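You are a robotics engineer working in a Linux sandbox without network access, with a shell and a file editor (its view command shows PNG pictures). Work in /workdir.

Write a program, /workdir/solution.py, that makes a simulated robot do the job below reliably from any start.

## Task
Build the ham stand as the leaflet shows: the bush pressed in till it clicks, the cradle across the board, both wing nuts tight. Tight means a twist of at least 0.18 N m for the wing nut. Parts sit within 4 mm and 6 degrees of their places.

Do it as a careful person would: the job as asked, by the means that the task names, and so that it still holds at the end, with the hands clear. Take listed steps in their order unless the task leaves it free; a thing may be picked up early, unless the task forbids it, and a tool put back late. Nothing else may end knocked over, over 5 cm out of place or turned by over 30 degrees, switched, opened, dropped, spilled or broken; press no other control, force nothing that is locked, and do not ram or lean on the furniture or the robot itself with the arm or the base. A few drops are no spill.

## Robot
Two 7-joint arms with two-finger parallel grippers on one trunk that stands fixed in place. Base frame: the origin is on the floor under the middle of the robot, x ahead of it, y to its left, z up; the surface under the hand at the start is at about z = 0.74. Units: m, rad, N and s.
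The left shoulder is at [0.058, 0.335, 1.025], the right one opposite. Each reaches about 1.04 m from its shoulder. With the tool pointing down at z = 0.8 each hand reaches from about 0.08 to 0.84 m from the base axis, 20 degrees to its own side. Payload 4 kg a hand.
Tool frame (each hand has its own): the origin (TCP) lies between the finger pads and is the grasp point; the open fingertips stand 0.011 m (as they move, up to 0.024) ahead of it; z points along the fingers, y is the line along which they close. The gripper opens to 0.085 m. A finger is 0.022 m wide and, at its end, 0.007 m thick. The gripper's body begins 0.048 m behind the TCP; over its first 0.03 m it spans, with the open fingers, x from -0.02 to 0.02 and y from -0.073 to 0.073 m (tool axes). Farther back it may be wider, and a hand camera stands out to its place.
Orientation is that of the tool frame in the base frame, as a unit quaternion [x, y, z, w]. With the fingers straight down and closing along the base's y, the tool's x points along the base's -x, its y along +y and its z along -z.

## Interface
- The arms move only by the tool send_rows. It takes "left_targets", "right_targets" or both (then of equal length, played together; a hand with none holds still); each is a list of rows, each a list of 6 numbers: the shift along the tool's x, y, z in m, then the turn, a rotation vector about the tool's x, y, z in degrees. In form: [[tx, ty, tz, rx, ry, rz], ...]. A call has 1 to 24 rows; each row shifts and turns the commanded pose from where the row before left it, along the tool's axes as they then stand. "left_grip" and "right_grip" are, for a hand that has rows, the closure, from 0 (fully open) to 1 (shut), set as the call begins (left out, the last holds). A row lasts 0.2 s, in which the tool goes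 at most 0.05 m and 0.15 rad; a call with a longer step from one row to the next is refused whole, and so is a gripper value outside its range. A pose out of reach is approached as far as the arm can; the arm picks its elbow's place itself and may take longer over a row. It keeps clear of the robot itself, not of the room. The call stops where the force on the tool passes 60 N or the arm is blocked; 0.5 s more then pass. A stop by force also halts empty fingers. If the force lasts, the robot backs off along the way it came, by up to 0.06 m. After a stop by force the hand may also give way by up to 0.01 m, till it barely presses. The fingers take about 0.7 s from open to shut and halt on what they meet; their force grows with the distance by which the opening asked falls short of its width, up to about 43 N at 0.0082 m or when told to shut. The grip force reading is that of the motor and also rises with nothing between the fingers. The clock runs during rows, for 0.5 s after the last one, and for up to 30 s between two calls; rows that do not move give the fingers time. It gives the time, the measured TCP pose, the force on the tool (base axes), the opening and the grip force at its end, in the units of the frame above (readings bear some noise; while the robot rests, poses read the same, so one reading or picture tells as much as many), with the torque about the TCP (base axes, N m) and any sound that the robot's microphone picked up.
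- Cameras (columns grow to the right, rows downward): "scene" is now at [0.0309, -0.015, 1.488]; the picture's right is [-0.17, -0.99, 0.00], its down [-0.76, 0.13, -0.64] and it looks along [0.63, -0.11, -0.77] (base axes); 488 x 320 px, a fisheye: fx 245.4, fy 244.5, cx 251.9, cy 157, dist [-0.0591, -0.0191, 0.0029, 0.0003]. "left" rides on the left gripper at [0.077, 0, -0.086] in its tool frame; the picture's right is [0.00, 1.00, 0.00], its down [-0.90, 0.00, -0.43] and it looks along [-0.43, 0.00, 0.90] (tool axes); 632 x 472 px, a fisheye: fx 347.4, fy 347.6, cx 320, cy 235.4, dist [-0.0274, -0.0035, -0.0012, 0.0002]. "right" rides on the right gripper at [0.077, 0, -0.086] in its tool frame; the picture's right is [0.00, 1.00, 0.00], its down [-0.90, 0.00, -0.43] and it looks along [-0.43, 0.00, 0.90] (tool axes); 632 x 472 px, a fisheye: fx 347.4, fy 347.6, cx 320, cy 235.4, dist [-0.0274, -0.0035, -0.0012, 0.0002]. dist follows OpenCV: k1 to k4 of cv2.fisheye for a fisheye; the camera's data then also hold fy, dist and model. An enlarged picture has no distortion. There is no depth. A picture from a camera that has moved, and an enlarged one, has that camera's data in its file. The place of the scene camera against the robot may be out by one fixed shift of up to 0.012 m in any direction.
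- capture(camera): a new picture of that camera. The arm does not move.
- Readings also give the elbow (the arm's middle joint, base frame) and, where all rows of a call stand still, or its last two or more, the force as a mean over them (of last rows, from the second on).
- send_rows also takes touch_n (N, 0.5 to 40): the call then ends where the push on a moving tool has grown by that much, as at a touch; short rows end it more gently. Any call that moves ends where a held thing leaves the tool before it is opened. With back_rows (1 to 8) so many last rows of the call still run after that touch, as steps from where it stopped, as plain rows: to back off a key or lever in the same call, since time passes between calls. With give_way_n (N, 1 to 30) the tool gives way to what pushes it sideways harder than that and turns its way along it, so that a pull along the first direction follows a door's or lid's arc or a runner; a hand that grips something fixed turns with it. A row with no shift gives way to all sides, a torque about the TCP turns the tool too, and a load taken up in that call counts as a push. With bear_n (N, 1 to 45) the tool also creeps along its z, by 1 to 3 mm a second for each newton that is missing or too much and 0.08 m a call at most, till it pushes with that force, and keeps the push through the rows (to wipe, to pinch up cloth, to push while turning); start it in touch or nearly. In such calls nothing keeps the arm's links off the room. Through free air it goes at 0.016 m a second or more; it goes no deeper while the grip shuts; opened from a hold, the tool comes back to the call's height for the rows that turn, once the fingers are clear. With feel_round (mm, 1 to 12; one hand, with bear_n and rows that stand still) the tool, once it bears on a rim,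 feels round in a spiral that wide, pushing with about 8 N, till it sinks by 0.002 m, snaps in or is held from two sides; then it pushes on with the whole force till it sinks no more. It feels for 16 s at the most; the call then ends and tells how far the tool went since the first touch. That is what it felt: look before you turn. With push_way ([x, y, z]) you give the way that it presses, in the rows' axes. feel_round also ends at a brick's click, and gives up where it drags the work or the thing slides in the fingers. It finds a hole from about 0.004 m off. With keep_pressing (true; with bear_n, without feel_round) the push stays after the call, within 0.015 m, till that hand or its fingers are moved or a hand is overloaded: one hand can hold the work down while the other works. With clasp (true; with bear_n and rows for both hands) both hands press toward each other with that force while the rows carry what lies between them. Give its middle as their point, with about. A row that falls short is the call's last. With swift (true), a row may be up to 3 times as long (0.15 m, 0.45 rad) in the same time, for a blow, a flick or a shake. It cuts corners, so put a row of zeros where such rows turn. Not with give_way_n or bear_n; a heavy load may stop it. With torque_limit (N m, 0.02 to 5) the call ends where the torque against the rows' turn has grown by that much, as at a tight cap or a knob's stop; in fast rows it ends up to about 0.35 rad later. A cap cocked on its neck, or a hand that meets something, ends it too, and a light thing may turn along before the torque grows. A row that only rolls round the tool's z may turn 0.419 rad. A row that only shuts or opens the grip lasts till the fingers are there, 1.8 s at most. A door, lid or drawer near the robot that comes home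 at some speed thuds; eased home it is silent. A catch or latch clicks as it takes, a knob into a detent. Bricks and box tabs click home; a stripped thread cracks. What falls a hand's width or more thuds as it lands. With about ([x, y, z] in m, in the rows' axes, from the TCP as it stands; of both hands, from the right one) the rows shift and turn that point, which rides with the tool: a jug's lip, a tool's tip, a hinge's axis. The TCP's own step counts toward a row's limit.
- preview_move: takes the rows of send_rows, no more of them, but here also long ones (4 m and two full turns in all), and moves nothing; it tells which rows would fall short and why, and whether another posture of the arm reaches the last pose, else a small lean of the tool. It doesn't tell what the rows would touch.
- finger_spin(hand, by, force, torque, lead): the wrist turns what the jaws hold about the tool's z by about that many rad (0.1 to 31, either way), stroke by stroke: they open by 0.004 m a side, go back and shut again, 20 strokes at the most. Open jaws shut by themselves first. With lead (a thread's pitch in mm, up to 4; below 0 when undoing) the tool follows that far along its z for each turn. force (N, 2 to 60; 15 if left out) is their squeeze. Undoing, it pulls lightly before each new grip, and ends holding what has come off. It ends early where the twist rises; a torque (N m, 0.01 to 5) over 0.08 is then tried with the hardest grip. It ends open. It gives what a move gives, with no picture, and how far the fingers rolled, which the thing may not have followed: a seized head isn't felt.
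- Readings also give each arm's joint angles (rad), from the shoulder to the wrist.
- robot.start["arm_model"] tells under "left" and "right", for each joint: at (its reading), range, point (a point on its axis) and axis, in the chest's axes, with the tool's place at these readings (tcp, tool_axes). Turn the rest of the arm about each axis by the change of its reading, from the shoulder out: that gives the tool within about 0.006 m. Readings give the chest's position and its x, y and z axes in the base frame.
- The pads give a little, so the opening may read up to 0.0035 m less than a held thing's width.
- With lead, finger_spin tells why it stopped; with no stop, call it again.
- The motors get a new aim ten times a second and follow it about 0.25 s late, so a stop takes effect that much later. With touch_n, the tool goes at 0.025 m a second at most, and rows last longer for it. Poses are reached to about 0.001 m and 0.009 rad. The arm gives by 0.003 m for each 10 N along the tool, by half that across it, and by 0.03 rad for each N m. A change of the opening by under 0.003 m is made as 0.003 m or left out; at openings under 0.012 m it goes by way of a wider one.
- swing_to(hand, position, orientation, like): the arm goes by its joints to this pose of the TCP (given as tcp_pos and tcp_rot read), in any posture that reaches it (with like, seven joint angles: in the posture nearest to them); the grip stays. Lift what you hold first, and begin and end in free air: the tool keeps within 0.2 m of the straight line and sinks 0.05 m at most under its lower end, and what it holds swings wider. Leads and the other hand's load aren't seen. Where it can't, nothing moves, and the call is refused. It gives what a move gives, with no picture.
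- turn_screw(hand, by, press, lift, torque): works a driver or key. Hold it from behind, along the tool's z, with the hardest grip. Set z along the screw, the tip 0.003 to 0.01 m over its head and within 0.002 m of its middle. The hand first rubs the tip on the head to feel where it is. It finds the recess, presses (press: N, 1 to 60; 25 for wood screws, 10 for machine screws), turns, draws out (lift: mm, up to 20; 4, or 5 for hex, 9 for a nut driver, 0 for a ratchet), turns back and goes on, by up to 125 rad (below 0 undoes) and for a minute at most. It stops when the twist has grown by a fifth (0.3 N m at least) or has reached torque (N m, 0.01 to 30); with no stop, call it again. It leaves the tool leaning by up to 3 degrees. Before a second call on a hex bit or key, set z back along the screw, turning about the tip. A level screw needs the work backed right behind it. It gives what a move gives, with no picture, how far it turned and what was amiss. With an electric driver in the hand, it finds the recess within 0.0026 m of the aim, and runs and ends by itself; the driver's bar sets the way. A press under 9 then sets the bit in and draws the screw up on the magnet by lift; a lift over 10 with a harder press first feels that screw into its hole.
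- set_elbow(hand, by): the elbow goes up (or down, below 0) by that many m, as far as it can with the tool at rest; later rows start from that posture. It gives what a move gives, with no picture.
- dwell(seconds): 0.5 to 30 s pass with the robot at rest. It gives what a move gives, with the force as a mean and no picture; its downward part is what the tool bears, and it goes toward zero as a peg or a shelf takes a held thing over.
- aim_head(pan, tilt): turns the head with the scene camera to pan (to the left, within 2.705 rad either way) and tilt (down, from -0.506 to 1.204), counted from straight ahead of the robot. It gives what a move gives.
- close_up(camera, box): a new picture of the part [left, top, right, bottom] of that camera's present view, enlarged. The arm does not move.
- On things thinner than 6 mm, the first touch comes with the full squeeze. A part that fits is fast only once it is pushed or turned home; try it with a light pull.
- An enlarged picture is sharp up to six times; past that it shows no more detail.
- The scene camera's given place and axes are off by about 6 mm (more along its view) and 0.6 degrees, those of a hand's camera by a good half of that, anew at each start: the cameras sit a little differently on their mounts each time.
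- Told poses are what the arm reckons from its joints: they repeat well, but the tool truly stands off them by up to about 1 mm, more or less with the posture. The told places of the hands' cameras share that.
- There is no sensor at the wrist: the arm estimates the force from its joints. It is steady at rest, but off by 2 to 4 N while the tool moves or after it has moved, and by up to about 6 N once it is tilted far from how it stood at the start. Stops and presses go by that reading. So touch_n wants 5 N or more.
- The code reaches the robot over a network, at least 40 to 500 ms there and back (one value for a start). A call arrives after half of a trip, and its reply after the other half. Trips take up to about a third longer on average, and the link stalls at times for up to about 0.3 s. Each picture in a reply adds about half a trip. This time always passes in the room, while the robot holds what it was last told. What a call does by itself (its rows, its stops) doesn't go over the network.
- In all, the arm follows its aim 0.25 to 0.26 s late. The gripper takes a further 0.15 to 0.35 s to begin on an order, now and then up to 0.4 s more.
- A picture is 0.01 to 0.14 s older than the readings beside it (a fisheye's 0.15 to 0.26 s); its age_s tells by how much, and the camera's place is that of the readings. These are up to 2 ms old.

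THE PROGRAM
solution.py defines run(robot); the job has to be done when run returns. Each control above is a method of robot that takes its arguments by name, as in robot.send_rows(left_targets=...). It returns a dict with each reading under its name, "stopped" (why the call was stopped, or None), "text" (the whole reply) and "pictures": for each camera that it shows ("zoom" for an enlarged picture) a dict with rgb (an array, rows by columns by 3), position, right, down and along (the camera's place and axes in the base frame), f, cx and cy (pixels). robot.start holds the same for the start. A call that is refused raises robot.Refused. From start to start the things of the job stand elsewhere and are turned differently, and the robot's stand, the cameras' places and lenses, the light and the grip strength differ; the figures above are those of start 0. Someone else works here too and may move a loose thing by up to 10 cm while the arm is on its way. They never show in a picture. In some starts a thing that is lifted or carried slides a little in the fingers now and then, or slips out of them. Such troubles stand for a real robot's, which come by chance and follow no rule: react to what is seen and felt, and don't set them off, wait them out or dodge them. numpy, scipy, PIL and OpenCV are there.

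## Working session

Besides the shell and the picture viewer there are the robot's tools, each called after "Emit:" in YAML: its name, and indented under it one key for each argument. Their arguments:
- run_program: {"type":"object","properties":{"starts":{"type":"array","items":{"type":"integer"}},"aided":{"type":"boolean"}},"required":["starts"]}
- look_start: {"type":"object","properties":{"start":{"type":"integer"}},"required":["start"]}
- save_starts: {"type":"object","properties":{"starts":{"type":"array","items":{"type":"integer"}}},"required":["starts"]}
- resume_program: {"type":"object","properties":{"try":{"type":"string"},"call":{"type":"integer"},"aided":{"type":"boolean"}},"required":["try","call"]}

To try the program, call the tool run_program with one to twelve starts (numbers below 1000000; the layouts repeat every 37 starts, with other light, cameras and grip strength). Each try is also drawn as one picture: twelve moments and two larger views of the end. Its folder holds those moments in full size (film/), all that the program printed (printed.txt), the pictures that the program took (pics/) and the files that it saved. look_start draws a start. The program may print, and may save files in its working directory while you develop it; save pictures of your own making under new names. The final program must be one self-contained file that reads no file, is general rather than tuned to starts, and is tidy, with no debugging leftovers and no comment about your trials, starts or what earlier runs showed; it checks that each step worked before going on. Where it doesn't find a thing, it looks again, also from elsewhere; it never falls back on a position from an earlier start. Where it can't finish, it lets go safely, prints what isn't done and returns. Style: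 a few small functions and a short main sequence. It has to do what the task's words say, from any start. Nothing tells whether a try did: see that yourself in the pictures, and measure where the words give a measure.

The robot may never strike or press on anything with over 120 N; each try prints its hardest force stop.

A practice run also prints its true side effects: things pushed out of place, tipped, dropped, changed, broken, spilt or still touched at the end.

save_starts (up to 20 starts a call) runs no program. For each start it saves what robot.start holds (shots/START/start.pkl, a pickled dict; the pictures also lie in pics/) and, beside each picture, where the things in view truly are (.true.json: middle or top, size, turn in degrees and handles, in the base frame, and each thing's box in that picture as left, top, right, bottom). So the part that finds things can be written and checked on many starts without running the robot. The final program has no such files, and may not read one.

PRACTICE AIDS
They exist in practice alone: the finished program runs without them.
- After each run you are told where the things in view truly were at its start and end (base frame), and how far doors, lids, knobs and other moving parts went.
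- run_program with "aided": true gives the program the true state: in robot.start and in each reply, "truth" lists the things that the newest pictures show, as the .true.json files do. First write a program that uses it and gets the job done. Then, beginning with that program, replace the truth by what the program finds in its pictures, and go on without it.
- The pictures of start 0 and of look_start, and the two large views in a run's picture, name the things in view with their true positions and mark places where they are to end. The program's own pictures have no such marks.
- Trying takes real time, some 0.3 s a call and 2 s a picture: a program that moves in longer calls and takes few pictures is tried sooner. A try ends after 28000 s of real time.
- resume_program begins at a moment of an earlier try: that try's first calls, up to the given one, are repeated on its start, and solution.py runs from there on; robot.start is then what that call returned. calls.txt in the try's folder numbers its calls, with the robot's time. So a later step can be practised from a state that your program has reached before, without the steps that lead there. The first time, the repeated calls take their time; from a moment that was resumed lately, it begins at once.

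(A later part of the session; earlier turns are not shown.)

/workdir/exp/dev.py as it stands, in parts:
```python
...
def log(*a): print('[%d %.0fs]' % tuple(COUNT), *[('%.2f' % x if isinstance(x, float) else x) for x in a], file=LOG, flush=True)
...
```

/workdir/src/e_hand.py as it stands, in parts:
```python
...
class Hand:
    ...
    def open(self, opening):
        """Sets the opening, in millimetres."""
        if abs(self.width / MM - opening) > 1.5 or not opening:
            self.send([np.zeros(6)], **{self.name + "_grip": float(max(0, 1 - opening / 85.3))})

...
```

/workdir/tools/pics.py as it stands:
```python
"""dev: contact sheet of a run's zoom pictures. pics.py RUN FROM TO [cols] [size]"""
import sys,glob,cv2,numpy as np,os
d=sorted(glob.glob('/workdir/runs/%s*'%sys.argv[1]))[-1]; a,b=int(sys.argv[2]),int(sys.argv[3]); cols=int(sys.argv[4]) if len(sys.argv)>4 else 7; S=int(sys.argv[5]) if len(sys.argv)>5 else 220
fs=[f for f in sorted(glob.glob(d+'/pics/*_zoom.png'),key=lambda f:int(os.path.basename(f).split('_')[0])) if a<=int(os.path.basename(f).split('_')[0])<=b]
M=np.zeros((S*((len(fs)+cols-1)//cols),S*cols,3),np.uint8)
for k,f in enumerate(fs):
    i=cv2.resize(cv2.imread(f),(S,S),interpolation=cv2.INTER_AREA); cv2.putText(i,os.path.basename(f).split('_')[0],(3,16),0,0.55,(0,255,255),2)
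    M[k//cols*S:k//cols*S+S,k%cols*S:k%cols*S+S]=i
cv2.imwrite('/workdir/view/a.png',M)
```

```bash
cd /workdir; cat src/i_survey.py src/j_main.py src/z_run.py; cat tools/mock.py | head -150
```

```text
# ---------------------------------------------------------------- finding things

def head_view(robot, points):
    """The scene camera's enlarged picture round some points."""
    lens = robot.capture(camera="scene")["pictures"]["scene"]
    eye = camera_pose(lens)
    return View(close_up(robot, "scene", lens, carry(inv(eye), points), 300, 0), eye)


def find_big(robot, kind, places):
    """Looks for a big thing with the scene camera, at one place after another; gives its pose or None."""
    for x, y in places:
        centre = np.array([x, y, TABLE])
        robot.aim_head(pan=float(np.arctan2(y, x) / 2), tilt=0.7 if kind is LEAFLET else 0.85)
        view = head_view(robot, np.vstack([square(centre, 0.3), centre + UP * (0.35 if kind is LEAFLET else 0)]))
        worth, T = spy(Chart(view, centre, 0.2 + kind.solid.size / 2, 3 * MM), kind, kind.lays(4), 6, 8)[0]
        trace("big", [view], kind.solid, T, worth, T)
        if worth > 0.5:
            ray = carry(T, kind.solid.middle) - spot(view.pose)
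            return shift(*ray / ray[2] * (kind.rests[0][2, 3] + TABLE - T[2, 3])) @ levelled(T, STANDING)
    return None


def spot_board(bench):
    """Finds roughly where the board is with the scene camera."""
    known = bench.board.pose
    pose = find_big(bench.robot, BOARD, [(0.65, 0.07), (0.65, -0.15), (0.65, 0.25), (0.5, 0), (0.8, 0)])
    if pose is None:
        raise Trouble("the board is not to be seen")
    if known is None or norm(spot(pose) - spot(known)) > 30 * MM or swivel(pose, known) > 4:
        bench.shift_board(pose)


def measure_board(bench):
    """Measures the board from above with a hand's camera; gives by how much that mends its place."""
    board, rough = bench.board, spot(bench.board.pose)
    hand = vantage(bench, bench.hands, square(rough, 0.08), FROM_ABOVE)
    if hand:
        bench.shift_board(refit_flat(board, hand.view(board.points, bench.relief(hand).blockers, widest=460)))
    return spot(board.pose) - rough


def find_furniture(bench):
    """Finds the board, the trays at its ends and the leaflet behind it."""
    spot_board(bench)
    x, y = spot(bench.board.pose)[:2]
    for tray, side in zip(bench.trays, (0.33, -0.33)):
        tray.pose = find_big(bench.robot, TRAY, [(x - 0.05, y + side), (x - 0.05, y + 1.4 * side)])
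    bench.leaflet.pose = find_big(bench.robot, LEAFLET, [(x + 0.25, y + side) for side in (0, 0.2, -0.2)])
    mend = shift(*measure_board(bench))
    for thing in [*bench.trays, bench.leaflet]:
        thing.pose = None if thing.pose is None else mend @ thing.pose


def refit_flat(thing, view):
    """Betters the pose of the board or a tray from a wide view."""
    T, match, _ = fit([view], thing.kind.solid, thing.pose, freedom((14, 14, 0.01), (0.002, 0.002, 2)), 8)
    trace("flat", [view], thing.kind.solid, T, match, thing.pose)
    return T if match > SEEN else thing.pose


def confirm(bench, hand, kind, guess):
    """Makes sure of a sighting in a closer picture and in one from aside; gives the pose or None."""
    points, relief = carry(guess, kind.solid.points), bench.relief(hand)
    views = [hand.view(points, relief.blockers)]
    T, match, _ = identify(views, kind, guess, relief)
    trace("cand", kind.name, match, views[0].tint(kind, T), carry(T, kind.solid.middle) / MM)
    if match < SURE or views[0].tint(kind, T) < 0.4:
        return None
    views = look(hand, points, relief, views)
    T, match, _ = identify(views, kind, T, relief)
    over_ground, over_things = hover(kind, T, relief)
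    trace("ground", match, over_ground / MM, over_things / MM, in_board(bench.board, kind, T), weakest(views, kind.solid, T))
    borne = over_ground > -5 * MM and over_things < 15 * MM and not in_board(bench.board, kind, T)
    whole = kind is not BRACE or weakest(views, kind.solid, T) > 0.7
    return T if borne and whole and credible(bench, kind, T, match) else None


def credible(bench, kind, T, match):
    """Whether a sighting matches well enough; it takes more where the fingers have closed on nothing."""
    misses = sum(norm(carry(T, kind.solid.middle) - void) < 8 * MM for void in bench.voids)
    return match > SURE + 0.1 * min(misses, 2)


def in_board(board, kind, T):
    """Whether a pose would put a part well into the wood of the board."""
    points = carry(inv(board.pose) @ raised(T, 3 * MM), kind.solid.points)
    return BOARD.solid.holds(points + square(np.zeros(3), 3 * MM)[:, None]).all(0).any()


def survey(bench, hand, centre, wanted):
    """Looks for the wanted things round a place, the big ones first. One that was lost may lie on others."""
    view = hand.view(square(centre, 0.2), widest=420)
    for tray in bench.trays:
        if tray.pose is not None and norm(spot(tray.pose) - centre) < 0.05:
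            tray.pose = refit_flat(tray, view)
    chart = Chart(view, centre, 0.27, 1.2 * MM)
    for kind in sorted({thing.kind for thing in wanted}, key=lambda kind: -kind.solid.size):
        lays = [raised(poses, height * MM) for poses in kind.lays(np.clip(0.4 / kind.solid.size, 3, 15))
                for height in (6, 27)[:1 + bench.stocked]]
        doubts = 0
        for worth, guess in spy(chart, kind, lays, 6, 3, rivals(bench, kind)):
            missing = [thing for thing in wanted if thing.kind is kind and thing.pose is None]
            trace("worth", kind.name, worth, spot(guess) / MM) if missing and (worth > 0.4 or not doubts) else None
            if not missing or worth < 0.5 or doubts == 3:
                break
            taken = view.sample(view.cover(rivals(bench, kind)), view.pixels(kind.top(guess))[None])
            if taken.mean() < 0.4 and hover(kind, guess, bench.relief(hand))[0] > -12 * MM:
                missing[0].pose = confirm(bench, hand, kind, guess)
                doubts += missing[0].pose is None


def rivals(bench, kind):
    """The shapes of the known things that a sighting of this kind must not be on."""
    return [shape for thing in bench.parts + [bench.holder] for shape in thing.shapes
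            if thing.kind is kind or thing.seated or not bench.stocked]


def find_parts(bench, wanted, places):
    """Looks for things at some places, and then all over the table, the nearest places first."""
    middle = spot(bench.board.pose)
    grid = [middle + [x, y, 0] for x, y in product((-0.15, 0.02, 0.19), np.arange(-0.6, 0.7, 0.2))]
    grid.sort(key=lambda point: min(norm(point - place) for place in places[-1:]))
    for place in places + grid:
        if all(thing.pose is not None for thing in wanted if thing.seat is not None):
            return
        centre = np.r_[place[:2], TABLE]
        hand = vantage(bench, bench.hands, square(centre + 30 * MM * UP, 0.08), FROM_ABOVE)
        if hand:
            survey(bench, hand, centre, [thing for thing in wanted if thing.pose is None])


def side_views(bench, points):
    hand = vantage(bench, bench.hands, points, FROM_ASIDE)
    return look(hand, points, bench.relief(hand)) if hand else []


def note_place(bench, thing, T, views):
    """Notes where some views show a part, and whether that is in its seat."""
    thing.pose = T
    near = norm(thing.middle - carry(bench.board.pose @ thing.seat, thing.kind.solid.middle)) < 12 * MM
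    thing.seated = near and sits(thing.kind, T, find_seat(bench, thing, views))


def fit_to_seat(views, kind, seat):
    """Fits a part that is in a seat, or has stuck on its way down into it."""
    tie = freedom(3, (1.5, 1.5, 50 if kind in (CRADLE, NUT) else 1.5))
    return best_fit(views, kind.solid, [raised(seat, height) for height in np.arange(0, kind.depth, 10 * MM)], tie)


def look_in_seat(bench, thing):
    """Looks whether a lost part has fallen into its seat, keeping clear of it as if it had."""
    kind, seat = thing.kind, bench.board.pose @ thing.seat
    thing.pose = seat
    try:
        views = side_views(bench, np.vstack([thing.points, thing.points + kind.depth / 2 * UP]))
    finally:
        thing.pose = None
    found = views and fit_to_seat(views, kind, seat)
    trace("inseat", views, kind.solid, *found[:2], seat) if found else None
    if found and found.match > (SEEN if kind is NUT else 0.75):
        note_place(bench, thing, found.pose, views)


def find_again(bench, thing):
    """Looks anew at a thing that is in doubt, and searches for it if it has gone."""
    if thing is bench.board:
        for hand in bench.hands:
            hand.park(bench.relief(hand))
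        spot_board(bench)
        return measure_board(bench)
    middle, views = thing.middle, side_views(bench, thing.points)
    found = views and identify(views, thing.kind, thing.pose, bench.relief(thing, *bench.hands))
    if found and credible(bench, thing.kind, found.pose, found.match):
        return note_place(bench, thing, found.pose, views)
    thing.pose, thing.seated = None, False
    if norm((middle - spot(bench.board.pose @ thing.seat))[:2]) < 40 * MM:
        look_in_seat(bench, thing)
    find_parts(bench, [thing], [middle])


def search_all(bench, thing):
    """Searches for a lost part in its seat and all over the table."""
    bench.voids.clear()
    look_in_seat(bench, thing)
    find_parts(bench, [thing], [spot(bench.board.pose)])
    if thing.pose is None:
        bench.mishaps += 2
        raise Trouble(f"the {thing.kind.name} is not to be seen")


# ---------------------------------------------------------------- the job

def take_stock(bench):
    """Tunes the hands' cameras and finds everything on the table."""
    for hand in bench.hands:
        hand.park(bench.relief(hand))
        hand.calibrate()
    find_furniture(bench)
    find_parts(bench, bench.parts + [bench.holder], [spot(tray.pose) for tray in bench.trays if tray.pose is not None])
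    for part in (part for part in bench.parts if part.pose is not None):
        if part.kind is CRADLE and part.pose[2, 2] > 0.9 and bench.holder.pose is None:
            bench.holder.pose = part.pose @ shift(z=-2 * MM)
        if part.kind in BATTENS and hover(part.kind, part.pose, bench.relief(part, *bench.hands))[0] > 4 * MM:
            bench.battens[part.kind].pose = shift(*part.middle[:2], TRAY_FLOOR) @ turn("z", heading(part.pose[:3, 0]))
    bench.stocked = True


def advance(bench, part):
    """Does the next thing that a part needs."""
    if part.pose is None:
        return search_all(bench, part)
    if part.seated:
        return (press_home if part.kind is BUSH else screw_down)(bench, part)
    move = next_move(bench, part)
    if not move:
        if bench.mishaps:
            sweep_out(bench, part)
        raise Trouble(f"no hand gets at the {part.kind.name}", part)
    if pick(bench, move):
        (seat_part if move.seats else set_down)(bench, move.hand, move.goal)
        move.thing.shunned.clear()


def let_go(bench):
    """Empties the hands and takes them up from the things."""
    for hand in bench.hands:
        thing, hand.load = hand.load, None
        if thing:
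            bench.doubt(thing)
            hand.open(0)
            hand.load = thing if hand.width > EMPTY else None
        if hand.load:
            put_aside(bench, hand)
        if bench.relief(hand).room(hand.pose[None], hand.hull(), 10)[0] < 10 * MM:
            hand.glide(backed(hand.pose, STANDOFF), pace=15 * MM, touch_n=12)


def next_step(bench):
    """Clears up after a mishap, or else goes on with the first part that is not done."""
    let_go(bench)
    if not bench.stocked:
        take_stock(bench)
    elif bench.doubts:
        find_again(bench, bench.doubts.pop(0))
    else:
        part = bench.undone[0]
        advance(bench, part)
        bench.mishaps *= not part.done
        if not bench.undone:
            bench.doubt(*(part for part in bench.parts if part.kind in (DISH, CRADLE)))


def stand_clear(bench):
    let_go(bench)
    for hand in bench.hands:
        hand.park(bench.relief(hand))


def attempt(step, bench):
    """Runs a step and gives whether it went well; notes the things that a mishap in it leaves in doubt."""
    try:
        step(bench)
        return True
    except Exception as trouble:
        print(f"Setback: {trouble}.")
        trace("TROUBLE", trouble)
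        bench.doubt(*getattr(trouble, "doubts", ()))
        bench.mishaps += 1
        return False


def build(bench):
    for _ in range(120):
        if (bench.undone or bench.doubts) and bench.mishaps < 12:
            attempt(next_step, bench)
    any(attempt(stand_clear, bench) for _ in range(3))


def run(robot):
    bench = Bench(robot)
    build(bench)
    undone = ", ".join(part.kind.name for part in bench.undone)
    print(f"Not done: {undone}." if undone else "The ham stand is built.")
"""dev: runs the planning side on a perfect kinematic robot. mock.py [-v] starts..."""
exec(open('/workdir/tools/geo.py').read()); exec(open('/workdir/tools/truth.py').read())
import traceback
VERB = '-v' in sys.argv; CLOCK = [0.0]; NOTES = []
def trace(tag, *a):
    if tag in ('plan', 'noway', 'TROUBLE', 'SHORT', 'WEAK') or VERB and tag in ('vantage', 'route'):
        NOTES.append(tag + ' ' + ' '.join(('%.1f' % x if isinstance(x, float) else str(x)) for x in a))
class R:
    Refused = KeyError
    def preview_move(s, **k): return dict(text='')
def six(T): return 0
def _place(self, pose, angles=None):
    if angles is None:
        q, c = self.arm.postures(pose[None]); d = np.abs(q[0] - self.angles).sum(1); angles = q[0, d.argmin()]
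        if norm(spot(self.arm.tool_pose(angles[None])[0]) - spot(pose)) > 0.02 or np.any(angles < self.arm.limits[:, 0]) or np.any(angles > self.arm.limits[:, 1]):
            trace('SHORT', self.name, np.round(angles, 2))
    self.force = 0; self.pose, self.angles, self.reply = pose, angles, dict(stopped=None, text='')
    if self.load: self.load.pose = self.pose @ self.in_hand
def _send(self, rows, **o):
    for r in rows: _place(self, self.pose @ twist(r))
    CLOCK[0] += 0.8 + 0.2 * len(rows)
    if 'bear_n' in o: self.heard += 'snap'
    self.force = 0
def _swing(self, st):
    CLOCK[0] += 1.6 + 3 * np.abs(st.angles - self.angles).max(); _place(self, st.pose, st.angles); return True
WIDTH = [0]
def _open(self, opening):
    self.width = (opening or WIDTH[0]) * MM; WIDTH[0] = 0 if not opening else WIDTH[0]; CLOCK[0] += 1
class V:
    def __init__(s, pose, blockers): s.pose, s.blockers = pose, list(blockers)
def _view(self, points, blockers=(), widest=330):
    CLOCK[0] += 1.2; return V(self.pose @ self.mount, [(self.fingers, self.pose), (PALM, self.pose), *blockers])
Hand.send, Hand.swing, Hand.open, Hand.view, Hand.settle = _send, _swing, _open, _view, lambda self: None
def fit(views, solid, guess, tie, tries=0):
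    n = []
    for v in views:
        p, _ = solid.seen_from(carry(inv(guess), spot(v.pose))); p = carry(guess, p)
        others = [(s, T) for s, T in v.blockers if s is not solid or norm(spot(T) - spot(guess)) > solid.size / 4]
        n.append((~hidden(p, spot(v.pose), others)).sum() / len(p))
    name = [k for k in KINDS if KINDS[k].solid is solid][0]
    if min(n) < 0.09 and tries < 6: trace('WEAK', name, np.round(n, 2))
    return Fit(guess, 0.9, 50)
def measure(views, kind, guess, relief):
    if len(views) < 2: trace('WEAK', kind.name, 'one view')
    return fit(views, kind.solid, guess, None)
_pick = pick
def pick(bench, move):
    WIDTH[0] = move.thing.kind.grips[1][move.grip]; return _pick(bench, move)
def identify(views, kind, guess, relief): return measure(views, kind, guess, relief)
def screw_down(bench, nut):
    hand, midway = upright_over(bench, carry(nut.pose, FORK_DEPTH * UP), FORK)
    bench.make_way(hand); hand.open(FORK)
    hand.reach(backed(midway, LIFT), bench.relief(hand), [midway @ turn("z", roll) for roll in np.linspace(-STROKE, STROKE, 11)])
    if angle(midway[:3, 2], -UP) > 13: trace('WEAK', 'fork', hand.name, angle(midway[:3, 2], -UP))
    nut.fast = True
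FLOOR = [0]
_peck, _set_down = peck, set_down
def peck(hand, seat, tries): FLOOR[0] = seat[2, 3]; return _peck(hand, seat, tries)
def set_down(bench, hand, pose): FLOOR[0] = pose[2, 3]; return _set_down(bench, hand, pose)
def lower(hand, level, force, pace=0):
    hand.glide(raised(hand.pose, max(level, FLOOR[0]) - hand.load.pose[2, 3])); return hand.load.pose[2, 3] - level
def find_parts(*a): raise RuntimeError('lost')
if 'screw_on' not in globals():
    def screw_on(*a): pass
def setup(s):
    st, ts = load(s); r = R(); r.start = st; bench = Bench(r)
    for k, p in truth_things(ts):
        [t for t in bench.things if t.kind is k and t.pose is None][0].pose = p
    x, y = spot(bench.board.pose)[:2]
    bench.leaflet.pose = shift(x + 0.28, y, TABLE)
    return bench
def play(s, change=None):
    bench = setup(s); CLOCK[0] = 0; t0 = time.time(); print('start', s, spot(bench.board.pose), flush=True)
    if change: change(bench)
    for hand in bench.hands: hand.park(bench.relief(hand))
    for thing in bench.parts:
        NOTES.clear(); t1, c1 = time.time(), CLOCK[0]
        try:
            if thing.pose is None: raise RuntimeError('not in truth')
            for _ in range(6):
                if not thing.done: advance(bench, thing)
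            bad = not thing.done
        except Exception as e:
            NOTES.append('FAIL %r' % e); bad = True
            if VERB: traceback.print_exc(limit=-3)
        if bad:
            for h in bench.hands: h.load = None; _place(h, h.home, h.arm.posture([h.home], h.angles)[0])
            thing.pose, thing.seated, thing.fast = bench.board.pose @ thing.seat, True, True
        if VERB or bad or any(not n.startswith('plan') for n in NOTES) or len(NOTES) > 2:
            print('  %-8s %3.0fs cpu %.0f |' % (thing.kind.name, CLOCK[0] - c1, time.time() - t1), ' | '.join(NOTES).replace('plan ' + thing.kind.name, ''), flush=True)
    print('  total %.0f s, cpu %.0f' % (CLOCK[0], time.time() - t0))
if __name__ == '__main__':
    for s in [int(a) for a in sys.argv[1:] if a != '-v']: play(s)
```

```bash
cd /workdir; ls runs/062_start34 | head -20; grep -n "TROUBLE\|plan\|gripped\|load" runs/062_start34/log.txt | cut -c1-220 | head -90; cat tools/final.py; cat tools/res.sh; cat tools/b.sh
```

```text
calls.txt
film
film.png
pics
printed.txt
solution.py
"""Builds the final solution.py: the sources without their trace lines."""
import glob, ast, re, py_compile
text = ''.join(open(f).read() for f in sorted(glob.glob('/workdir/src/[a-z]_*.py')))
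lines = [l for l in text.split('\n') if not l.lstrip().startswith('trace(')]
text = '\n'.join(lines)
assert 'trace' not in text and 'six(' not in text
open('/workdir/solution.py', 'w').write(text); py_compile.compile('/workdir/solution.py', doraise=True)
tree = ast.parse(text)
used = {n.id for n in ast.walk(tree) if isinstance(n, ast.Name) and isinstance(n.ctx, ast.Load)} | {n.attr for n in ast.walk(tree) if isinstance(n, ast.Attribute) and isinstance(n.ctx, ast.Load)}
for n in ast.walk(tree):
    if isinstance(n, (ast.FunctionDef, ast.ClassDef)) and n.name not in used and n.name not in ('run', '__init__'): print('unused def', n.name)
    if isinstance(n, ast.Attribute) and isinstance(n.ctx, ast.Store) and n.attr not in used: print('unused attr', n.attr)
    if isinstance(n, ast.FunctionDef):
        loads = {m.id for m in ast.walk(n) if isinstance(m, ast.Name) and isinstance(m.ctx, ast.Load)}
        for v in {m.id for m in ast.walk(n) if isinstance(m, ast.Name) and isinstance(m.ctx, ast.Store)} | {a.arg for a in n.args.args}:
            if v not in loads and v not in ('_', 'self'): print('unused', v, 'in', n.name)
for n in tree.body:
    if isinstance(n, ast.Assign):
        for m in ast.walk(n):
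            if isinstance(m, ast.Name) and isinstance(m.ctx, ast.Store) and m.id not in used: print('unused const', m.id)
print(len(lines), 'lines; too long:', [i + 1 for i, l in enumerate(lines) if len(l) > 130])
#!/bin/bash
# res.sh RUN CALL [harness]: build solution.py resuming from a state (no args: from the start)
cd /workdir
if [ -n "$1" ] && [ "$1" != "-" ]; then d=$(ls -d /workdir/runs/$1* | tail -1); echo "RESUME='$d/state_$2.pkl'" > exp/_resume.py; else echo "RESUME=None" > exp/_resume.py; fi
tools/b.sh ${3:-exp/r1.py} exp/_resume.py
#!/bin/bash
# b.sh extra...: sources + dev harness + extra
cd /workdir; cat src/[a-y]_*.py exp/dev.py "$@" > solution.py; python3 -m py_compile solution.pygrep: runs/062_start34/log.txt: No such file or directory
```

```bash
cd /workdir; cat tools/fuzz.py; cat exp/bump.py; cat tools/harness*.py 2>/dev/null | head -120; ls tools exp
```

```text
"""dev: fuzz.py first_seed count: the whole build loop on the mock with jitter and refusals"""
exec(open('/workdir/tools/mock.py').read().split("if __name__")[0])
RNG = [None]; LOGS = []
def trace(tag, *a):
    if tag in ('noway', 'TROUBLE', 'SHORT', 'wriggle', 'ease', 'plan'):
        LOGS.append(tag + ' ' + ' '.join(('%.1f' % x if isinstance(x, float) else str(x)) for x in a))
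def _swing(self, st):
    flip = st.angles[5] * self.angles[5] < 0
    key = hash((SEED, tuple(np.round(st.angles / 0.4)), tuple(np.round(self.angles / 0.4)))) % 1000 / 1000
    if key < (0.43 if flip else 0.03): return False
    CLOCK[0] += 1.6 + 3 * np.abs(st.angles - self.angles).max()
    _place(self, nudged(st.pose, RNG[0].normal(0, 1, 6) * np.repeat([0.0007, 0.004], 3)), st.angles + RNG[0].normal(0, 0.02, 7)); return True
Hand.swing = _swing
def _preview(s, **k): return dict(text='fall short' if RNG[0].random() < 0.3 else '')
R.preview_move = _preview
def print_(*a, **k): pass
first, count = int(sys.argv[1]), int(sys.argv[2]); say = print
for SEED in range(first, first + count):
    RNG[0] = rng = np.random.default_rng(SEED); s = SEED % 26; bench = setup(s); bench.stocked = True
    if any(p.pose is None for p in bench.parts): say('seed', SEED, 'incomplete truth'); continue
    c = spot(bench.board.pose); G = shift(*rng.uniform(-1, 1, 2) * [0.02, 0.03])
    for tray in bench.trays:
        if tray.pose is None: continue
        m = spot(tray.pose).copy(); H = shift(*rng.uniform(-0.012, 0.012, 2)) @ shift(*m) @ turn('z', rng.uniform(-3, 3)) @ shift(*-m)
        for t in [p for p in bench.parts if abs(p.middle[1] - m[1]) < 0.2] + [tray]: t.pose = H @ t.pose
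    for p in bench.parts:
        if p.kind in BATTENS: bench.battens[p.kind].pose = shift(*p.middle[:2], TRAY_FLOOR) @ turn("z", heading(p.pose[:3, 0]))
        if p.kind is CRADLE and p.pose[2, 2] > 0.9: bench.holder.pose = p.pose @ shift(z=-2 * MM)
    for t in bench.things:
        if t.pose is not None: t.pose = G @ t.pose
    LOGS.clear(); CLOCK[0] = 0; t0 = time.time()
    for hand in bench.hands: hand.park(bench.relief(hand))
    print = print_
    build(bench)
    print = say
    odd = [l for l in LOGS if not l.startswith('plan')]
    say('seed', SEED, 'layout', s, 'board', spot(bench.board.pose)[:2], 'clock %.0f cpu %.0f' % (CLOCK[0], time.time() - t0), 'moves', len(LOGS) - len(odd), 'UNDONE' * bool(bench.undone), [p.kind.name for p in bench.undone] or '', flush=True)
    last = ''
    for l in LOGS:
        if l.startswith('plan'): last = l
        else:
            if last: say('     ', last); last = ''
            say('        ', l[:170], flush=True)
def run(robot):
    robot = Proxy(robot)
    try:
        now = robot.start; robot.start = pickle.load(open('/workdir/shots/34/start.pkl', 'rb'))
        h = Hand(robot, 'left'); h.note(now)
        T = shift(-0.012, 0, -0.12 - 0.04) @ h.pose
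        ok = h.glide(T); log(ok, (spot(h.pose) - spot(T)) / MM, six(inv(T) @ h.pose), h.force, h.reply['stopped'], h.reply['text'][-400:])
        h.open(0); log((spot(h.pose) - spot(T)) / MM, h.force, h.width)
        for t in robot.capture(camera='scene')['truth']:
            if t['name'] in ('upright', 'ham stand board'): log(t['name'], t['centre'], t['yaw'], t['tilt'])
    except Exception:
        log(traceback.format_exc())
exp:
_resume.py
base.py
bump.py
dev.py
e1.py
e2.py
e3.py
ease.py
ease2.py
elbow.py
h1.py
n1.py
n2.py
n3.py
n4.py
n5.py
now.py
prev.py
push27.py
r1.py
r2.py
rh.py
sw.py
t1.py
wr.py

tools:
b.sh
bench_measure.py
build.sh
cmp.py
common.py
final.py
fuzz.py
geo.py
lay.py
lg.sh
map.py
mock.py
mont.py
pics.py
plan_test.py
res.sh
s.sh
seg.sh
sm.py
spill.py
sub.py
truth.py
```

```bash
cd /workdir; cat exp/dev.py exp/r1.py; cat tools/map.py tools/geo.py tools/truth.py; cat runs/062_start34/printed.txt | head -60; sed -n 370,420p runs/062_start34/calls.txt | cut -c1-200
```

```text
# ================= development harness (never in the final program)
import pickle, os, time, traceback
np.set_printoptions(suppress=True, linewidth=160, precision=2)
LOG = open('log.txt', 'w'); COUNT = [0, 0.0]; NPIC = [0]
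def log(*a): print('[%d %.0fs]' % tuple(COUNT), *[('%.2f' % x if isinstance(x, float) else x) for x in a], file=LOG, flush=True)
def six(T):
    u = untwist(T); return np.round(np.r_[u[:3] * 1000, np.degrees(u[3:])], 2)
def trace(tag, *a):
    if a and isinstance(a[0], list) and a[0] and isinstance(a[0][0], View):
        views, solid, T, match, guess = a[:5]
        NPIC[0] += 1; ims = []
        for v in views:
            im = v.rgb.copy(); e = Edges(v, solid, T)
            for p, g in zip(e.origin, e.found(T)):
                cv2.circle(im, (int(p[0] * 16), int(p[1] * 16)), 18, (0, 255, 0) if g > .6 else (255, 0, 0), -1, cv2.LINE_AA, 4)
            ims.append(cv2.resize(im, (632, 632)))
        cv2.imwrite('v%03d_%s.jpg' % (NPIC[0], tag), np.hstack(ims)[..., ::-1])
        names = {id(k.solid): k.name for k in globals().values() if isinstance(k, Kind)}
        pickle.dump(dict(tag=tag, kind=names.get(id(solid)), T=T, guess=guess, match=match, views=[dict(jpg=cv2.imencode('.png', v.rgb)[1], f=v.f, centre=v.centre, pose=v.pose,
            blockers=[(names.get(id(s), 'body' if s is PALM else 'BODY' if s is BODY else round(2 * (s.high[1] * 1000 - 36))), P) for s, P in v.blockers]) for v in views]), open('v%03d.pkl' % NPIC[0], 'wb'))
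        m = solid.middle
        log('v%03d' % NPIC[0], tag, names.get(id(solid)), 'match %.2f' % match, 'moved', (carry(T, m) - carry(guess, m)) * 1000, six(T @ inv(guess))[3:], 'at', np.round(spot(T) * 1000, 1), *a[5:])
    else:
        log(tag, *a)
class Proxy:
    def __init__(s, robot): s.r = robot; s.start = robot.start; s.Refused = robot.Refused
    def __getattr__(s, name):
        def call(**k):
            try: r = getattr(s.r, name)(**k)
            except s.r.Refused as e:
                log('REFUSED', name, str(e)[:300]); raise
            COUNT[0] += 1; COUNT[1] = r.get('clock', COUNT[1])
            snd = [l for l in r['text'].split('\n') if 'sound' in l.lower() or 'heard' in l.lower()]
            if snd: log('   SOUND', snd)
            if r.get('stopped') and 'as much as was asked' not in r['stopped']: log('   STOP', name, r['stopped'])
            return r
        return call
def save_state(bench, tag):
    hs = [dict(mount=h.mount, stand=h.stand, drift=h.drift, pose=h.pose, angles=h.angles, width=h.width, load=bench.parts.index(h.load) if h.load else None, in_hand=h.in_hand) for h in bench.hands]
    pickle.dump(dict(start=bench.first, count=list(COUNT), hands=hs, things=[(t.pose, t.seated, t.fast) for t in bench.things]), open('state_%d.pkl' % COUNT[0], 'wb'))
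    log('STATE', tag, rss(), 'cpu %.0f' % time.process_time())
def load_state(robot, path):
    st = pickle.load(open(path, 'rb')); now = robot.start; robot.start = st['start']
    bench = Bench(robot); bench.first = st['start']; COUNT[:] = st['count']
    now = robot.dwell(seconds=0.5)
    for h, s in zip(bench.hands, st['hands']):
        h.mount = s['mount']; h.stand = s.get('stand'); h.drift = s.get('drift', np.eye(4)); h.in_hand = s['in_hand']; h.load = None if s['load'] is None else bench.parts[s['load']]; h.note(now)
    for t, (p, f, *g) in zip(bench.things, st['things']): t.pose, t.seated, t.fast = p, f, g[0] if g else t.fast or f
    return bench
RESUME = None
_advance = advance
def advance(bench, part):
    save_state(bench, part.kind.name); return _advance(bench, part)
def run(robot):
    global print
    robot = Proxy(robot); print = lambda *a, **k: _print(*a, **k) if k else None
    try:
        if RESUME: bench = load_state(robot, RESUME); bench.stocked = True
        else:
            bench = Bench(robot); bench.first = robot.start
        if 'hook' in globals(): hook(bench)
        build(bench)
        log('DONE', [p.kind.name for p in bench.undone])
    except Exception:
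        log(traceback.format_exc())
_print = print
"""dev: map.py RUN FROM_CALL TO_CALL: which picture belongs to which call"""
import glob,json,os,sys
d=sorted(glob.glob('/workdir/runs/%s*'%sys.argv[1]))[-1]
fs=sorted(glob.glob(d+'/pics/*_zoom.json'),key=lambda f:int(os.path.basename(f).split('_')[0]))
cs=[l.split() for l in open(d+'/calls.txt') if 'close_up' in l]
for f,c in zip(fs,cs):
    if int(sys.argv[2])<=int(c[0])<=int(sys.argv[3]): j=json.load(open(f)); print('pic',os.path.basename(f).split('_')[0],'call',c[0],c[1],j['position'],j['along'])
import sys, time, pickle, glob; sys.path.insert(0,'/workdir/tools')
from common import loadpic, save, load
for _f in sorted(glob.glob('/workdir/src/[a-y]_*.py')): exec(compile(open(_f).read(),_f,'exec'))
np.set_printoptions(suppress=True,linewidth=160,precision=3)
def camera_pose(picture):
    T = shift(*picture["position"]); u, _, v = np.linalg.svd(np.array([picture[k] for k in ("right", "down", "along")]).T); T[:3, :3] = u @ v
    return T
def overlay(view, solid, T, im=None, k=1):
    im=view.rgb.copy() if im is None else im
    e=Edges(view,solid,T); f=e.found(T)
    for p,g in zip(e.origin,f):
        cv2.circle(im,(int(p[0]*16),int(p[1]*16)),16*k,(0,255,0) if g>.6 else (255,0,0),-1,cv2.LINE_AA,4)
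    return im
def sheet(path,ims,cols=3,scale=1):
    h=max(i.shape[0] for i in ims); w=max(i.shape[1] for i in ims)
    M=np.zeros((h*((len(ims)+cols-1)//cols),w*cols,3),np.uint8)
    for k,i in enumerate(ims): M[k//cols*h:k//cols*h+i.shape[0],k%cols*w:k%cols*w+i.shape[1]]=i
    save(path,cv2.resize(M,None,fx=scale,fy=scale,interpolation=cv2.INTER_AREA))
def six(T): 
    u=untwist(T); return np.round(np.r_[u[:3]*1000,np.degrees(u[3:])],2)
def shape_fit(make,params,views,poses,tie,fixed=(),rounds=4,reach=2*MM):
    """joint Gauss-Newton over shape parameters; views is a list of view groups, each group with its own pose"""
    from scipy.spatial import cKDTree
    params=dict(params); poses=list(poses); guess=list(poses)
    names=[k for k in params if k not in fixed]
    for it in range(rounds):
        S=make(**params)
        poses=[fit(vs,S,T,tie)[0] for vs,T,g in zip(views,poses,guess)]
        alt=[make(**{**params,k:params[k]+0.04}) for k in names]
        A=np.eye(len(names))/ (2.0)**2; b=np.zeros(len(names))
        for vs,T,g in zip(views,poses,guess):
            Hpp=tie.copy(); Hps=0; Hss=0; bs=0; bp=np.zeros(6)
            for v in vs:
                e=Edges(v,S,T); gap,sure,lever=e.pulls(T,max(reach/2*0.55**it,0.2*MM))
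                idx=cKDTree(S.points).query(e.points)[1]; cols=[]
                for a in alt:
                    d,j=cKDTree(np.c_[a.points,np.abs(a.tangents)*3*MM]).query(np.c_[e.points,np.abs(S.tangents[idx])*3*MM])
                    dp=a.points[j]-e.points; t=S.tangents[idx]; dp-=t*np.sum(dp*t,1)[:,None]
                    dp[norm(dp,axis=1)>0.1*MM]=0
                    cols.append(np.sum((dp@T[:3,:3].T)*lever[:,:3],1)/0.04)
                Js=np.array(cols).T; w=sure*40/max(len(gap),40)/(0.15*MM)**2
                Hpp=Hpp+lever.T@(lever*w[:,None]); Hps=Hps+lever.T@(Js*w[:,None]); Hss=Hss+Js.T@(Js*w[:,None])
                bp=bp+lever.T@(w*gap); bs=bs+Js.T@(w*gap)
            A+=Hss-Hps.T@np.linalg.solve(Hpp,Hps); b+=bs-Hps.T@np.linalg.solve(Hpp,bp)
        d=np.linalg.solve(A,b); sd=np.sqrt(np.diag(inv(A)))
        for k,x in zip(names,d): params[k]+=x
    print({k:'%.2f±%.2f'%(params[k],s) for k,s in zip(names,sd)})
    S=make(**params)
    res=[fit(vs,S,T,tie) for vs,T,g in zip(views,poses,guess)]
    for r,g in zip(res,guess): print('   match %.2f'%r[1],'d',np.round((spot(r[0])-spot(g))*1000,1),np.round(np.degrees(untwist(r[0]@inv(g))[3:]),2))
    return [overlay(v,S,r[0]) for vs,r in zip(views,res) for v in vs]
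KINDS={k.name:k for k in list(globals().values()) if isinstance(k,Kind)}
def reload_views(path):
    d=pickle.load(open(path,'rb')); vs=[]
    for v in d['views']:
        bl=[(KINDS[n].solid if n in KINDS else PALM if n=='body' else BODY if n=='BODY' else fingers(n),P) for n,P in v['blockers']]
        vs.append(View(dict(rgb=cv2.imdecode(v['jpg'],1),f=v['f'],cx=v['centre'][0],cy=v['centre'][1]),v['pose'],bl))
    return d,vs

def trace(*a): pass
def state(run,n):
    st=pickle.load(open(glob.glob('/workdir/runs/%s*/state_%d.pkl'%(run,n))[0],'rb'))
    class R: Refused=KeyError
    r=R(); r.start=st['start']; bench=Bench(r)
    for h,s in zip(bench.hands,st['hands']): h.mount,h.pose,h.angles,h.width=s['mount'],s['pose'],s['angles'],s['width']
    for t,(p,f,g) in zip(bench.things,st['things']): t.pose,t.seated,t.fast=p,f,g
    return bench
def truth_things(ts):
    """dev: poses from truth entries"""
    out=[]
    for t in ts:
        n=t['name']; c=np.array(t['centre']); R=turn('z',t['yaw']); lo,hi=t['foot_top_z']; tilt=t['tilt']
        def mid(kind,R): return shift(*c)@R@shift(*-kind.solid.middle)
        if n=='ham stand board': out.append((BOARD,shift(c[0],c[1],0.767)@turn('z',t['yaw']+90)))
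        elif 'tray' in n: out.append((TRAY,shift(c[0],c[1],0.74)@turn('z',t['yaw']+90)))
        elif n=='upright': out.append((UPRIGHT,mid(UPRIGHT,turn('z',t['yaw']-90)@ON_BACK)))
        elif n=='spacer sleeve': out.append((SLEEVE,mid(SLEEVE,R)))
        elif n=='brace panel': out.append((BRACE,mid(BRACE,turn('z',90)@ON_SIDE)))
        elif n=='hoof saddle': out.append((SADDLE,mid(SADDLE,turn('z',t['yaw']+90))))
        elif n=='clamp bar': out.append((BAR,mid(BAR,turn('z',t['yaw']+90))))
        elif n=='hip cradle': out.append((CRADLE,mid(CRADLE,turn('z',t['yaw']+90)@(ON_SIDE if tilt>45 else STANDING))))
        elif n=='drip dish': out.append((DISH,mid(DISH,turn('z',t['yaw']+90))))
        elif n=='swivel bush': out.append((BUSH,mid(BUSH,R)))
        elif n=='wing nut': out.append((NUT,mid(NUT,R@(ON_SIDE@turn("z",17) if tilt>45 else STANDING))))
    return out
Setback: the left arm was held up.
Setback: the left arm was held up.
Setback: no hand gets at the upright.
Setback: no hand gets at the upright.
Setback: no hand gets at the upright.
Setback: no hand gets at the upright.
Setback: no hand gets at the upright.
Setback: no hand gets at the upright.
Setback: no hand gets at the upright.
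Setback: no hand gets at the upright.
Setback: no hand gets at the upright.
Setback: no hand gets at the upright.
Not done: upright, brace, saddle, sleeve, sleeve, bar, wing nut, wing nut.
370 706.9 s send_rows
371 708.2 s send_rows
372 715.3 s swing_to
373 718.0 s send_rows
374 719.1 s send_rows
375 720.4 s dwell
376 720.5 s close_up
377 722.1 s send_rows
378 723.3 s dwell
379 723.5 s close_up
380 725.8 s send_rows
381 728.7 s send_rows
382 730.2 s send_rows
383 731.5 s send_rows
384 732.9 s send_rows
385 740.9 s swing_to
386 742.4 s send_rows
387 743.4 s send_rows
388 745.8 s send_rows
389 746.6 s send_rows
390 747.8 s send_rows
391 751.0 s send_rows
392 752.3 s send_rows
393 753.8 s send_rows
394 756.5 s send_rows
395 760.4 s swing_to
396 763.6 s swing_to
397 764.9 s send_rows
398 766.1 s dwell
399 766.4 s close_up
400 768.2 s send_rows
401 769.4 s dwell
402 769.6 s close_up
403 777.1 s swing_to
404 778.3 s dwell
405 778.5 s close_up
406 789.1 s dwell
407 789.4 s close_up
408 794.2 s dwell
409 794.7 s close_up
410 798.0 s send_rows
411 799.1 s dwell
412 799.4 s close_up
413 809.9 s dwell
414 810.1 s close_up
415 816.2 s send_rows
416 817.4 s dwell
417 817.6 s close_up
418 831.5 s swing_to
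419 833.0 s send_rows
420 836.6 s swing_to
```

```bash
cd /workdir; for r in runs/0[5-7]*; do echo -n "$r: "; head -3 $r/printed.txt | tr '\n' ' ' | cut -c1-200; echo; done
```

```text
runs/050_start23: Setback: the left arm finds no free way. Setback: the left arm finds no free way. Setback: the left arm finds no free way. 

runs/050_start24: Setback: the upright slipped. Setback: the brace is not in its seat. Setback: the brace is not to be seen. 

runs/050_start25: Setback: the fingers missed the wing nut. The ham stand is built. 

runs/051_start23: 
runs/053_start23: 
runs/054_start26: The ham stand is built. 

runs/054_start27: Setback: the upright is not in the fingers as it was. Setback: the upright is not where it was. Setback: the sleeve is not where it was. 

runs/054_start28: The ham stand is built. 

runs/056_start27: 
runs/057_start27: 
runs/058_start27: 
runs/059_start27: 
runs/060_start27: 
runs/061_start29: The ham stand is built. 

runs/061_start30: Setback: the right arm finds no free way. The ham stand is built. 

runs/061_start31: The ham stand is built. 

runs/062_start32: The ham stand is built. 

runs/062_start33: The ham stand is built. 

runs/062_start34: Setback: the left arm was held up. Setback: the left arm was held up. Setback: no hand gets at the upright. 

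runs/064_start34: 
runs/065_start34: 
runs/066_start34: 
runs/067_start34: 
runs/068_start34: 
runs/069_start34: 
runs/070_start34: 
runs/071_start34: 
runs/072_start34: 
runs/073_start34: 
runs/074_start34: 
runs/075_start34: 
runs/076_start34: 
```

```bash
cd /workdir; cp -r src src_bak77; cat tools/sub.py tools/common.py; grep -h -B1 "\] ground " runs/0[3-7]*/log.txt | grep -v "^--" | paste - - | awk '{print}' | sed 's/\[[0-9]* [0-9]*s\]//g' | cut -c1-170 | awk '{k=$2; if($2=="wing")k="nut"; print k, $0}' | sort | awk '{print $1, $(NF-4), $(NF-3), $(NF-2), $(NF-1), $NF}' | grep "True\|False" | column -c 200 | head -70
```

```text
def sub(path, a, b, n=1):
    path = '/workdir/' + path if not path.startswith('/') else path
    s = open(path).read(); assert s.count(a) >= 1, (path, a[:80]); open(path, 'w').write(s.replace(a, b) if n == 0 else s.replace(a, b, n))
def between(path, a, b, new):
    """replaces from the start of a up to (not including) b; b None: to the end"""
    path = '/workdir/' + path if not path.startswith('/') else path
    s = open(path).read(); i = s.index(a); j = s.index(b, i + 1) if b else len(s); open(path, 'w').write(s[:i] + new + s[j:])
import pickle, json, numpy as np, cv2
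def load(s):
    st=pickle.load(open(f'/workdir/shots/{s}/start.pkl','rb'))
    th={}
    for c in ('scene','left','right'):
        for t in json.load(open(f'/workdir/shots/{s}/pics/000_{c}.true.json'))['things']:
            th[(t['name'],tuple(t['centre']))]=t
    return st,[th[k] for k in sorted(th)]
def project(pic,P):
    P=np.asarray(P,float); d=P-np.asarray(pic['position'])
    x=d@np.asarray(pic['right']); y=d@np.asarray(pic['down']); z=d@np.asarray(pic['along'])
    if pic.get('model')=='fisheye':
        r=np.hypot(x,y); th=np.arctan2(r,z); k=pic['dist']
        td=th*(1+k[0]*th**2+k[1]*th**4+k[2]*th**6+k[3]*th**8)
        s=td/np.maximum(r,1e-9)
        return np.stack([pic['f']*x*s+pic['cx'],pic.get('fy',pic['f'])*y*s+pic['cy']],-1)
    return np.stack([pic['f']*x/z+pic['cx'],pic.get('fy',pic['f'])*y/z+pic['cy']],-1)
def ortho(pic,c,z,half=(0.2,0.15),res=0.001):
    xs=c[0]+half[0]-np.arange(int(2*half[0]/res))*res
    ys=c[1]+half[1]-np.arange(int(2*half[1]/res))*res
    X,Y=np.meshgrid(xs,ys,indexing='ij')
    uv=project(pic,np.stack([X,Y,np.full_like(X,z)],-1)).astype(np.float32)
    return cv2.remap(np.ascontiguousarray(pic['rgb']),uv[...,0],uv[...,1],cv2.INTER_CUBIC)
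def loadpic(path):
    d=json.load(open(path.replace('.png','.json')))
    d['rgb']=cv2.imread(path)[...,::-1].copy()
    return d
def save(path,rgb): cv2.imwrite(path,np.ascontiguousarray(rgb[...,::-1]))bash: column: command not found
```

```bash
cd /workdir; python3 tools/map.py 062_start34 395 470; grep -l "load upright" runs/*/log.txt | wc -l;  grep -h "load upright" runs/*/log.txt | wc -l
```

```text
pic 446 call 399 766.4 [0.5312, -0.1749, 1.0485] [-0.3157, 0.868, -0.3834]
pic 449 call 402 769.6 [0.6479, -0.1327, 1.0477] [-0.3221, 0.8687, -0.3764]
pic 452 call 405 778.5 [0.5236, 0.0302, 1.0701] [-0.2142, -0.0354, -0.9762]
pic 454 call 407 789.4 [0.5236, 0.0302, 1.0702] [-0.2141, -0.0353, -0.9762]
pic 456 call 409 794.7 [0.5236, 0.0302, 1.0702] [-0.2141, -0.0353, -0.9762]
pic 460 call 412 799.4 [0.5243, 0.0693, 1.0702] [-0.2141, -0.0353, -0.9762]
pic 462 call 414 810.1 [0.5243, 0.0693, 1.0701] [-0.2142, -0.0354, -0.9762]
pic 465 call 417 817.6 [0.5243, -0.1295, 1.071] [-0.1857, 0.1046, -0.977]
pic 470 call 422 838.0 [0.6941, 0.0691, 1.0701] [-0.2002, -0.0763, -0.9767]
pic 473 call 424 849.1 [0.6941, 0.0691, 1.07] [-0.2004, -0.0762, -0.9767]
pic 475 call 426 854.1 [0.6941, 0.0691, 1.07] [-0.2003, -0.0762, -0.9767]
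pic 477 call 428 859.1 [0.6941, 0.0691, 1.07] [-0.2003, -0.0762, -0.9767]
pic 481 call 432 871.0 [0.633, -0.1411, 1.0637] [-0.0072, -0.0022, -1.0]
pic 483 call 434 883.9 [0.633, -0.1411, 1.0637] [-0.0073, -0.0023, -1.0]
pic 488 call 438 895.4 [0.5252, 0.2691, 1.0705] [-0.0327, -0.2163, -0.9758]
pic 490 call 440 906.5 [0.5252, 0.2691, 1.0704] [-0.0329, -0.2162, -0.9758]
pic 493 call 443 913.4 [0.6104, 0.2541, 1.0807] [-0.0416, -0.2168, -0.9754]
pic 495 call 445 924.1 [0.6104, 0.2541, 1.0807] [-0.0417, -0.2168, -0.9754]
pic 497 call 447 929.3 [0.6104, 0.2541, 1.0807] [-0.0418, -0.2168, -0.9754]
pic 500 call 450 939.0 [0.6944, 0.2696, 1.0701] [-0.1877, -0.1096, -0.9761]
pic 503 call 452 950.6 [0.6944, 0.2696, 1.0701] [-0.1877, -0.1096, -0.9761]
pic 505 call 454 955.9 [0.6944, 0.2696, 1.0701] [-0.1877, -0.1096, -0.9761]
pic 507 call 456 961.1 [0.6944, 0.2696, 1.0701] [-0.1877, -0.1096, -0.9761]
pic 510 call 459 968.9 [0.803, 0.0571, 1.0639] [-0.0069, 0.0001, -1.0]
pic 512 call 461 982.0 [0.803, 0.0571, 1.0638] [-0.007, 0.0002, -1.0]
pic 515 call 464 986.1 [0.7905, 0.1322, 1.0736] [-0.0142, -0.0001, -0.9999]
pic 522 call 470 1006.5 [0.7179, 0.0588, 0.8968] [0.9099, 0.1645, -0.3808]
29
150
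```

```bash
cd /workdir; python3 - <<'E'
import glob,collections
d=collections.defaultdict(list)
for f in sorted(glob.glob('runs/0*/log.txt')):
    k=None
    for l in open(f):
        w=l.split()
        if len(w)>3 and w[2]=='cand': k=w[3]
        if len(w)==8 and w[2]=='ground' and k: d[k].append((float(w[3]),float(w[7]),w[6],f[5:8]))
for k in d: print(k,len(d[k]),sorted((b,a,r) for a,b,c,r in d[k])[:12])
E
python3 tools/pics.py 062_start34 446 522 6 300
```

```text
upright 7 [(0.77, 0.77875054, '047'), (0.77, 0.8028679, '047'), (0.78, 0.74367195, '047'), (0.81, 0.752129, '047'), (0.84, 0.8308693, '047'), (0.87, 0.8213155, '047'), (0.87, 0.8897577, '047')]
brace 7 [(0.07, 0.7912404, '047'), (0.09, 0.7872784, '047'), (0.15, 0.7036106, '047'), (0.17, 0.8359855, '047'), (0.85, 0.914169, '047'), (0.91, 0.943052, '047'), (0.94, 0.95627683, '047')]
sleeve 6 [(0.78, 0.8438558, '047'), (0.85, 0.8911474, '047'), (0.86, 0.90216255, '047'), (0.87, 0.91029114, '047'), (0.88, 0.914201, '047'), (0.91, 0.93027526, '047')]
saddle 3 [(0.86, 0.8782645, '047'), (0.9, 0.9067892, '047'), (0.9, 0.91542935, '047')]
cradle 3 [(0.66, 0.71731085, '047'), (0.78, 0.79381067, '047'), (0.81, 0.8523112, '047')]
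bar 3 [(0.87, 0.874177, '047'), (0.88, 0.9478859, '047'), (0.89, 0.96057874, '047')]
dish 3 [(0.58, 0.76008725, '047'), (0.72, 0.8176739, '047'), (0.87, 0.91310644, '047')]
bush 3 [(0.92, 0.9344725, '047'), (0.93, 0.96109587, '047'), (0.95, 0.969138, '047')]
wing 6 [(0.8, 0.79612607, '047'), (0.8, 0.86886847, '047'), (0.82, 0.8416264, '047'), (0.84, 0.87029135, '047'), (0.87, 0.89519626, '047'), (0.87, 0.899907, '047')]
```

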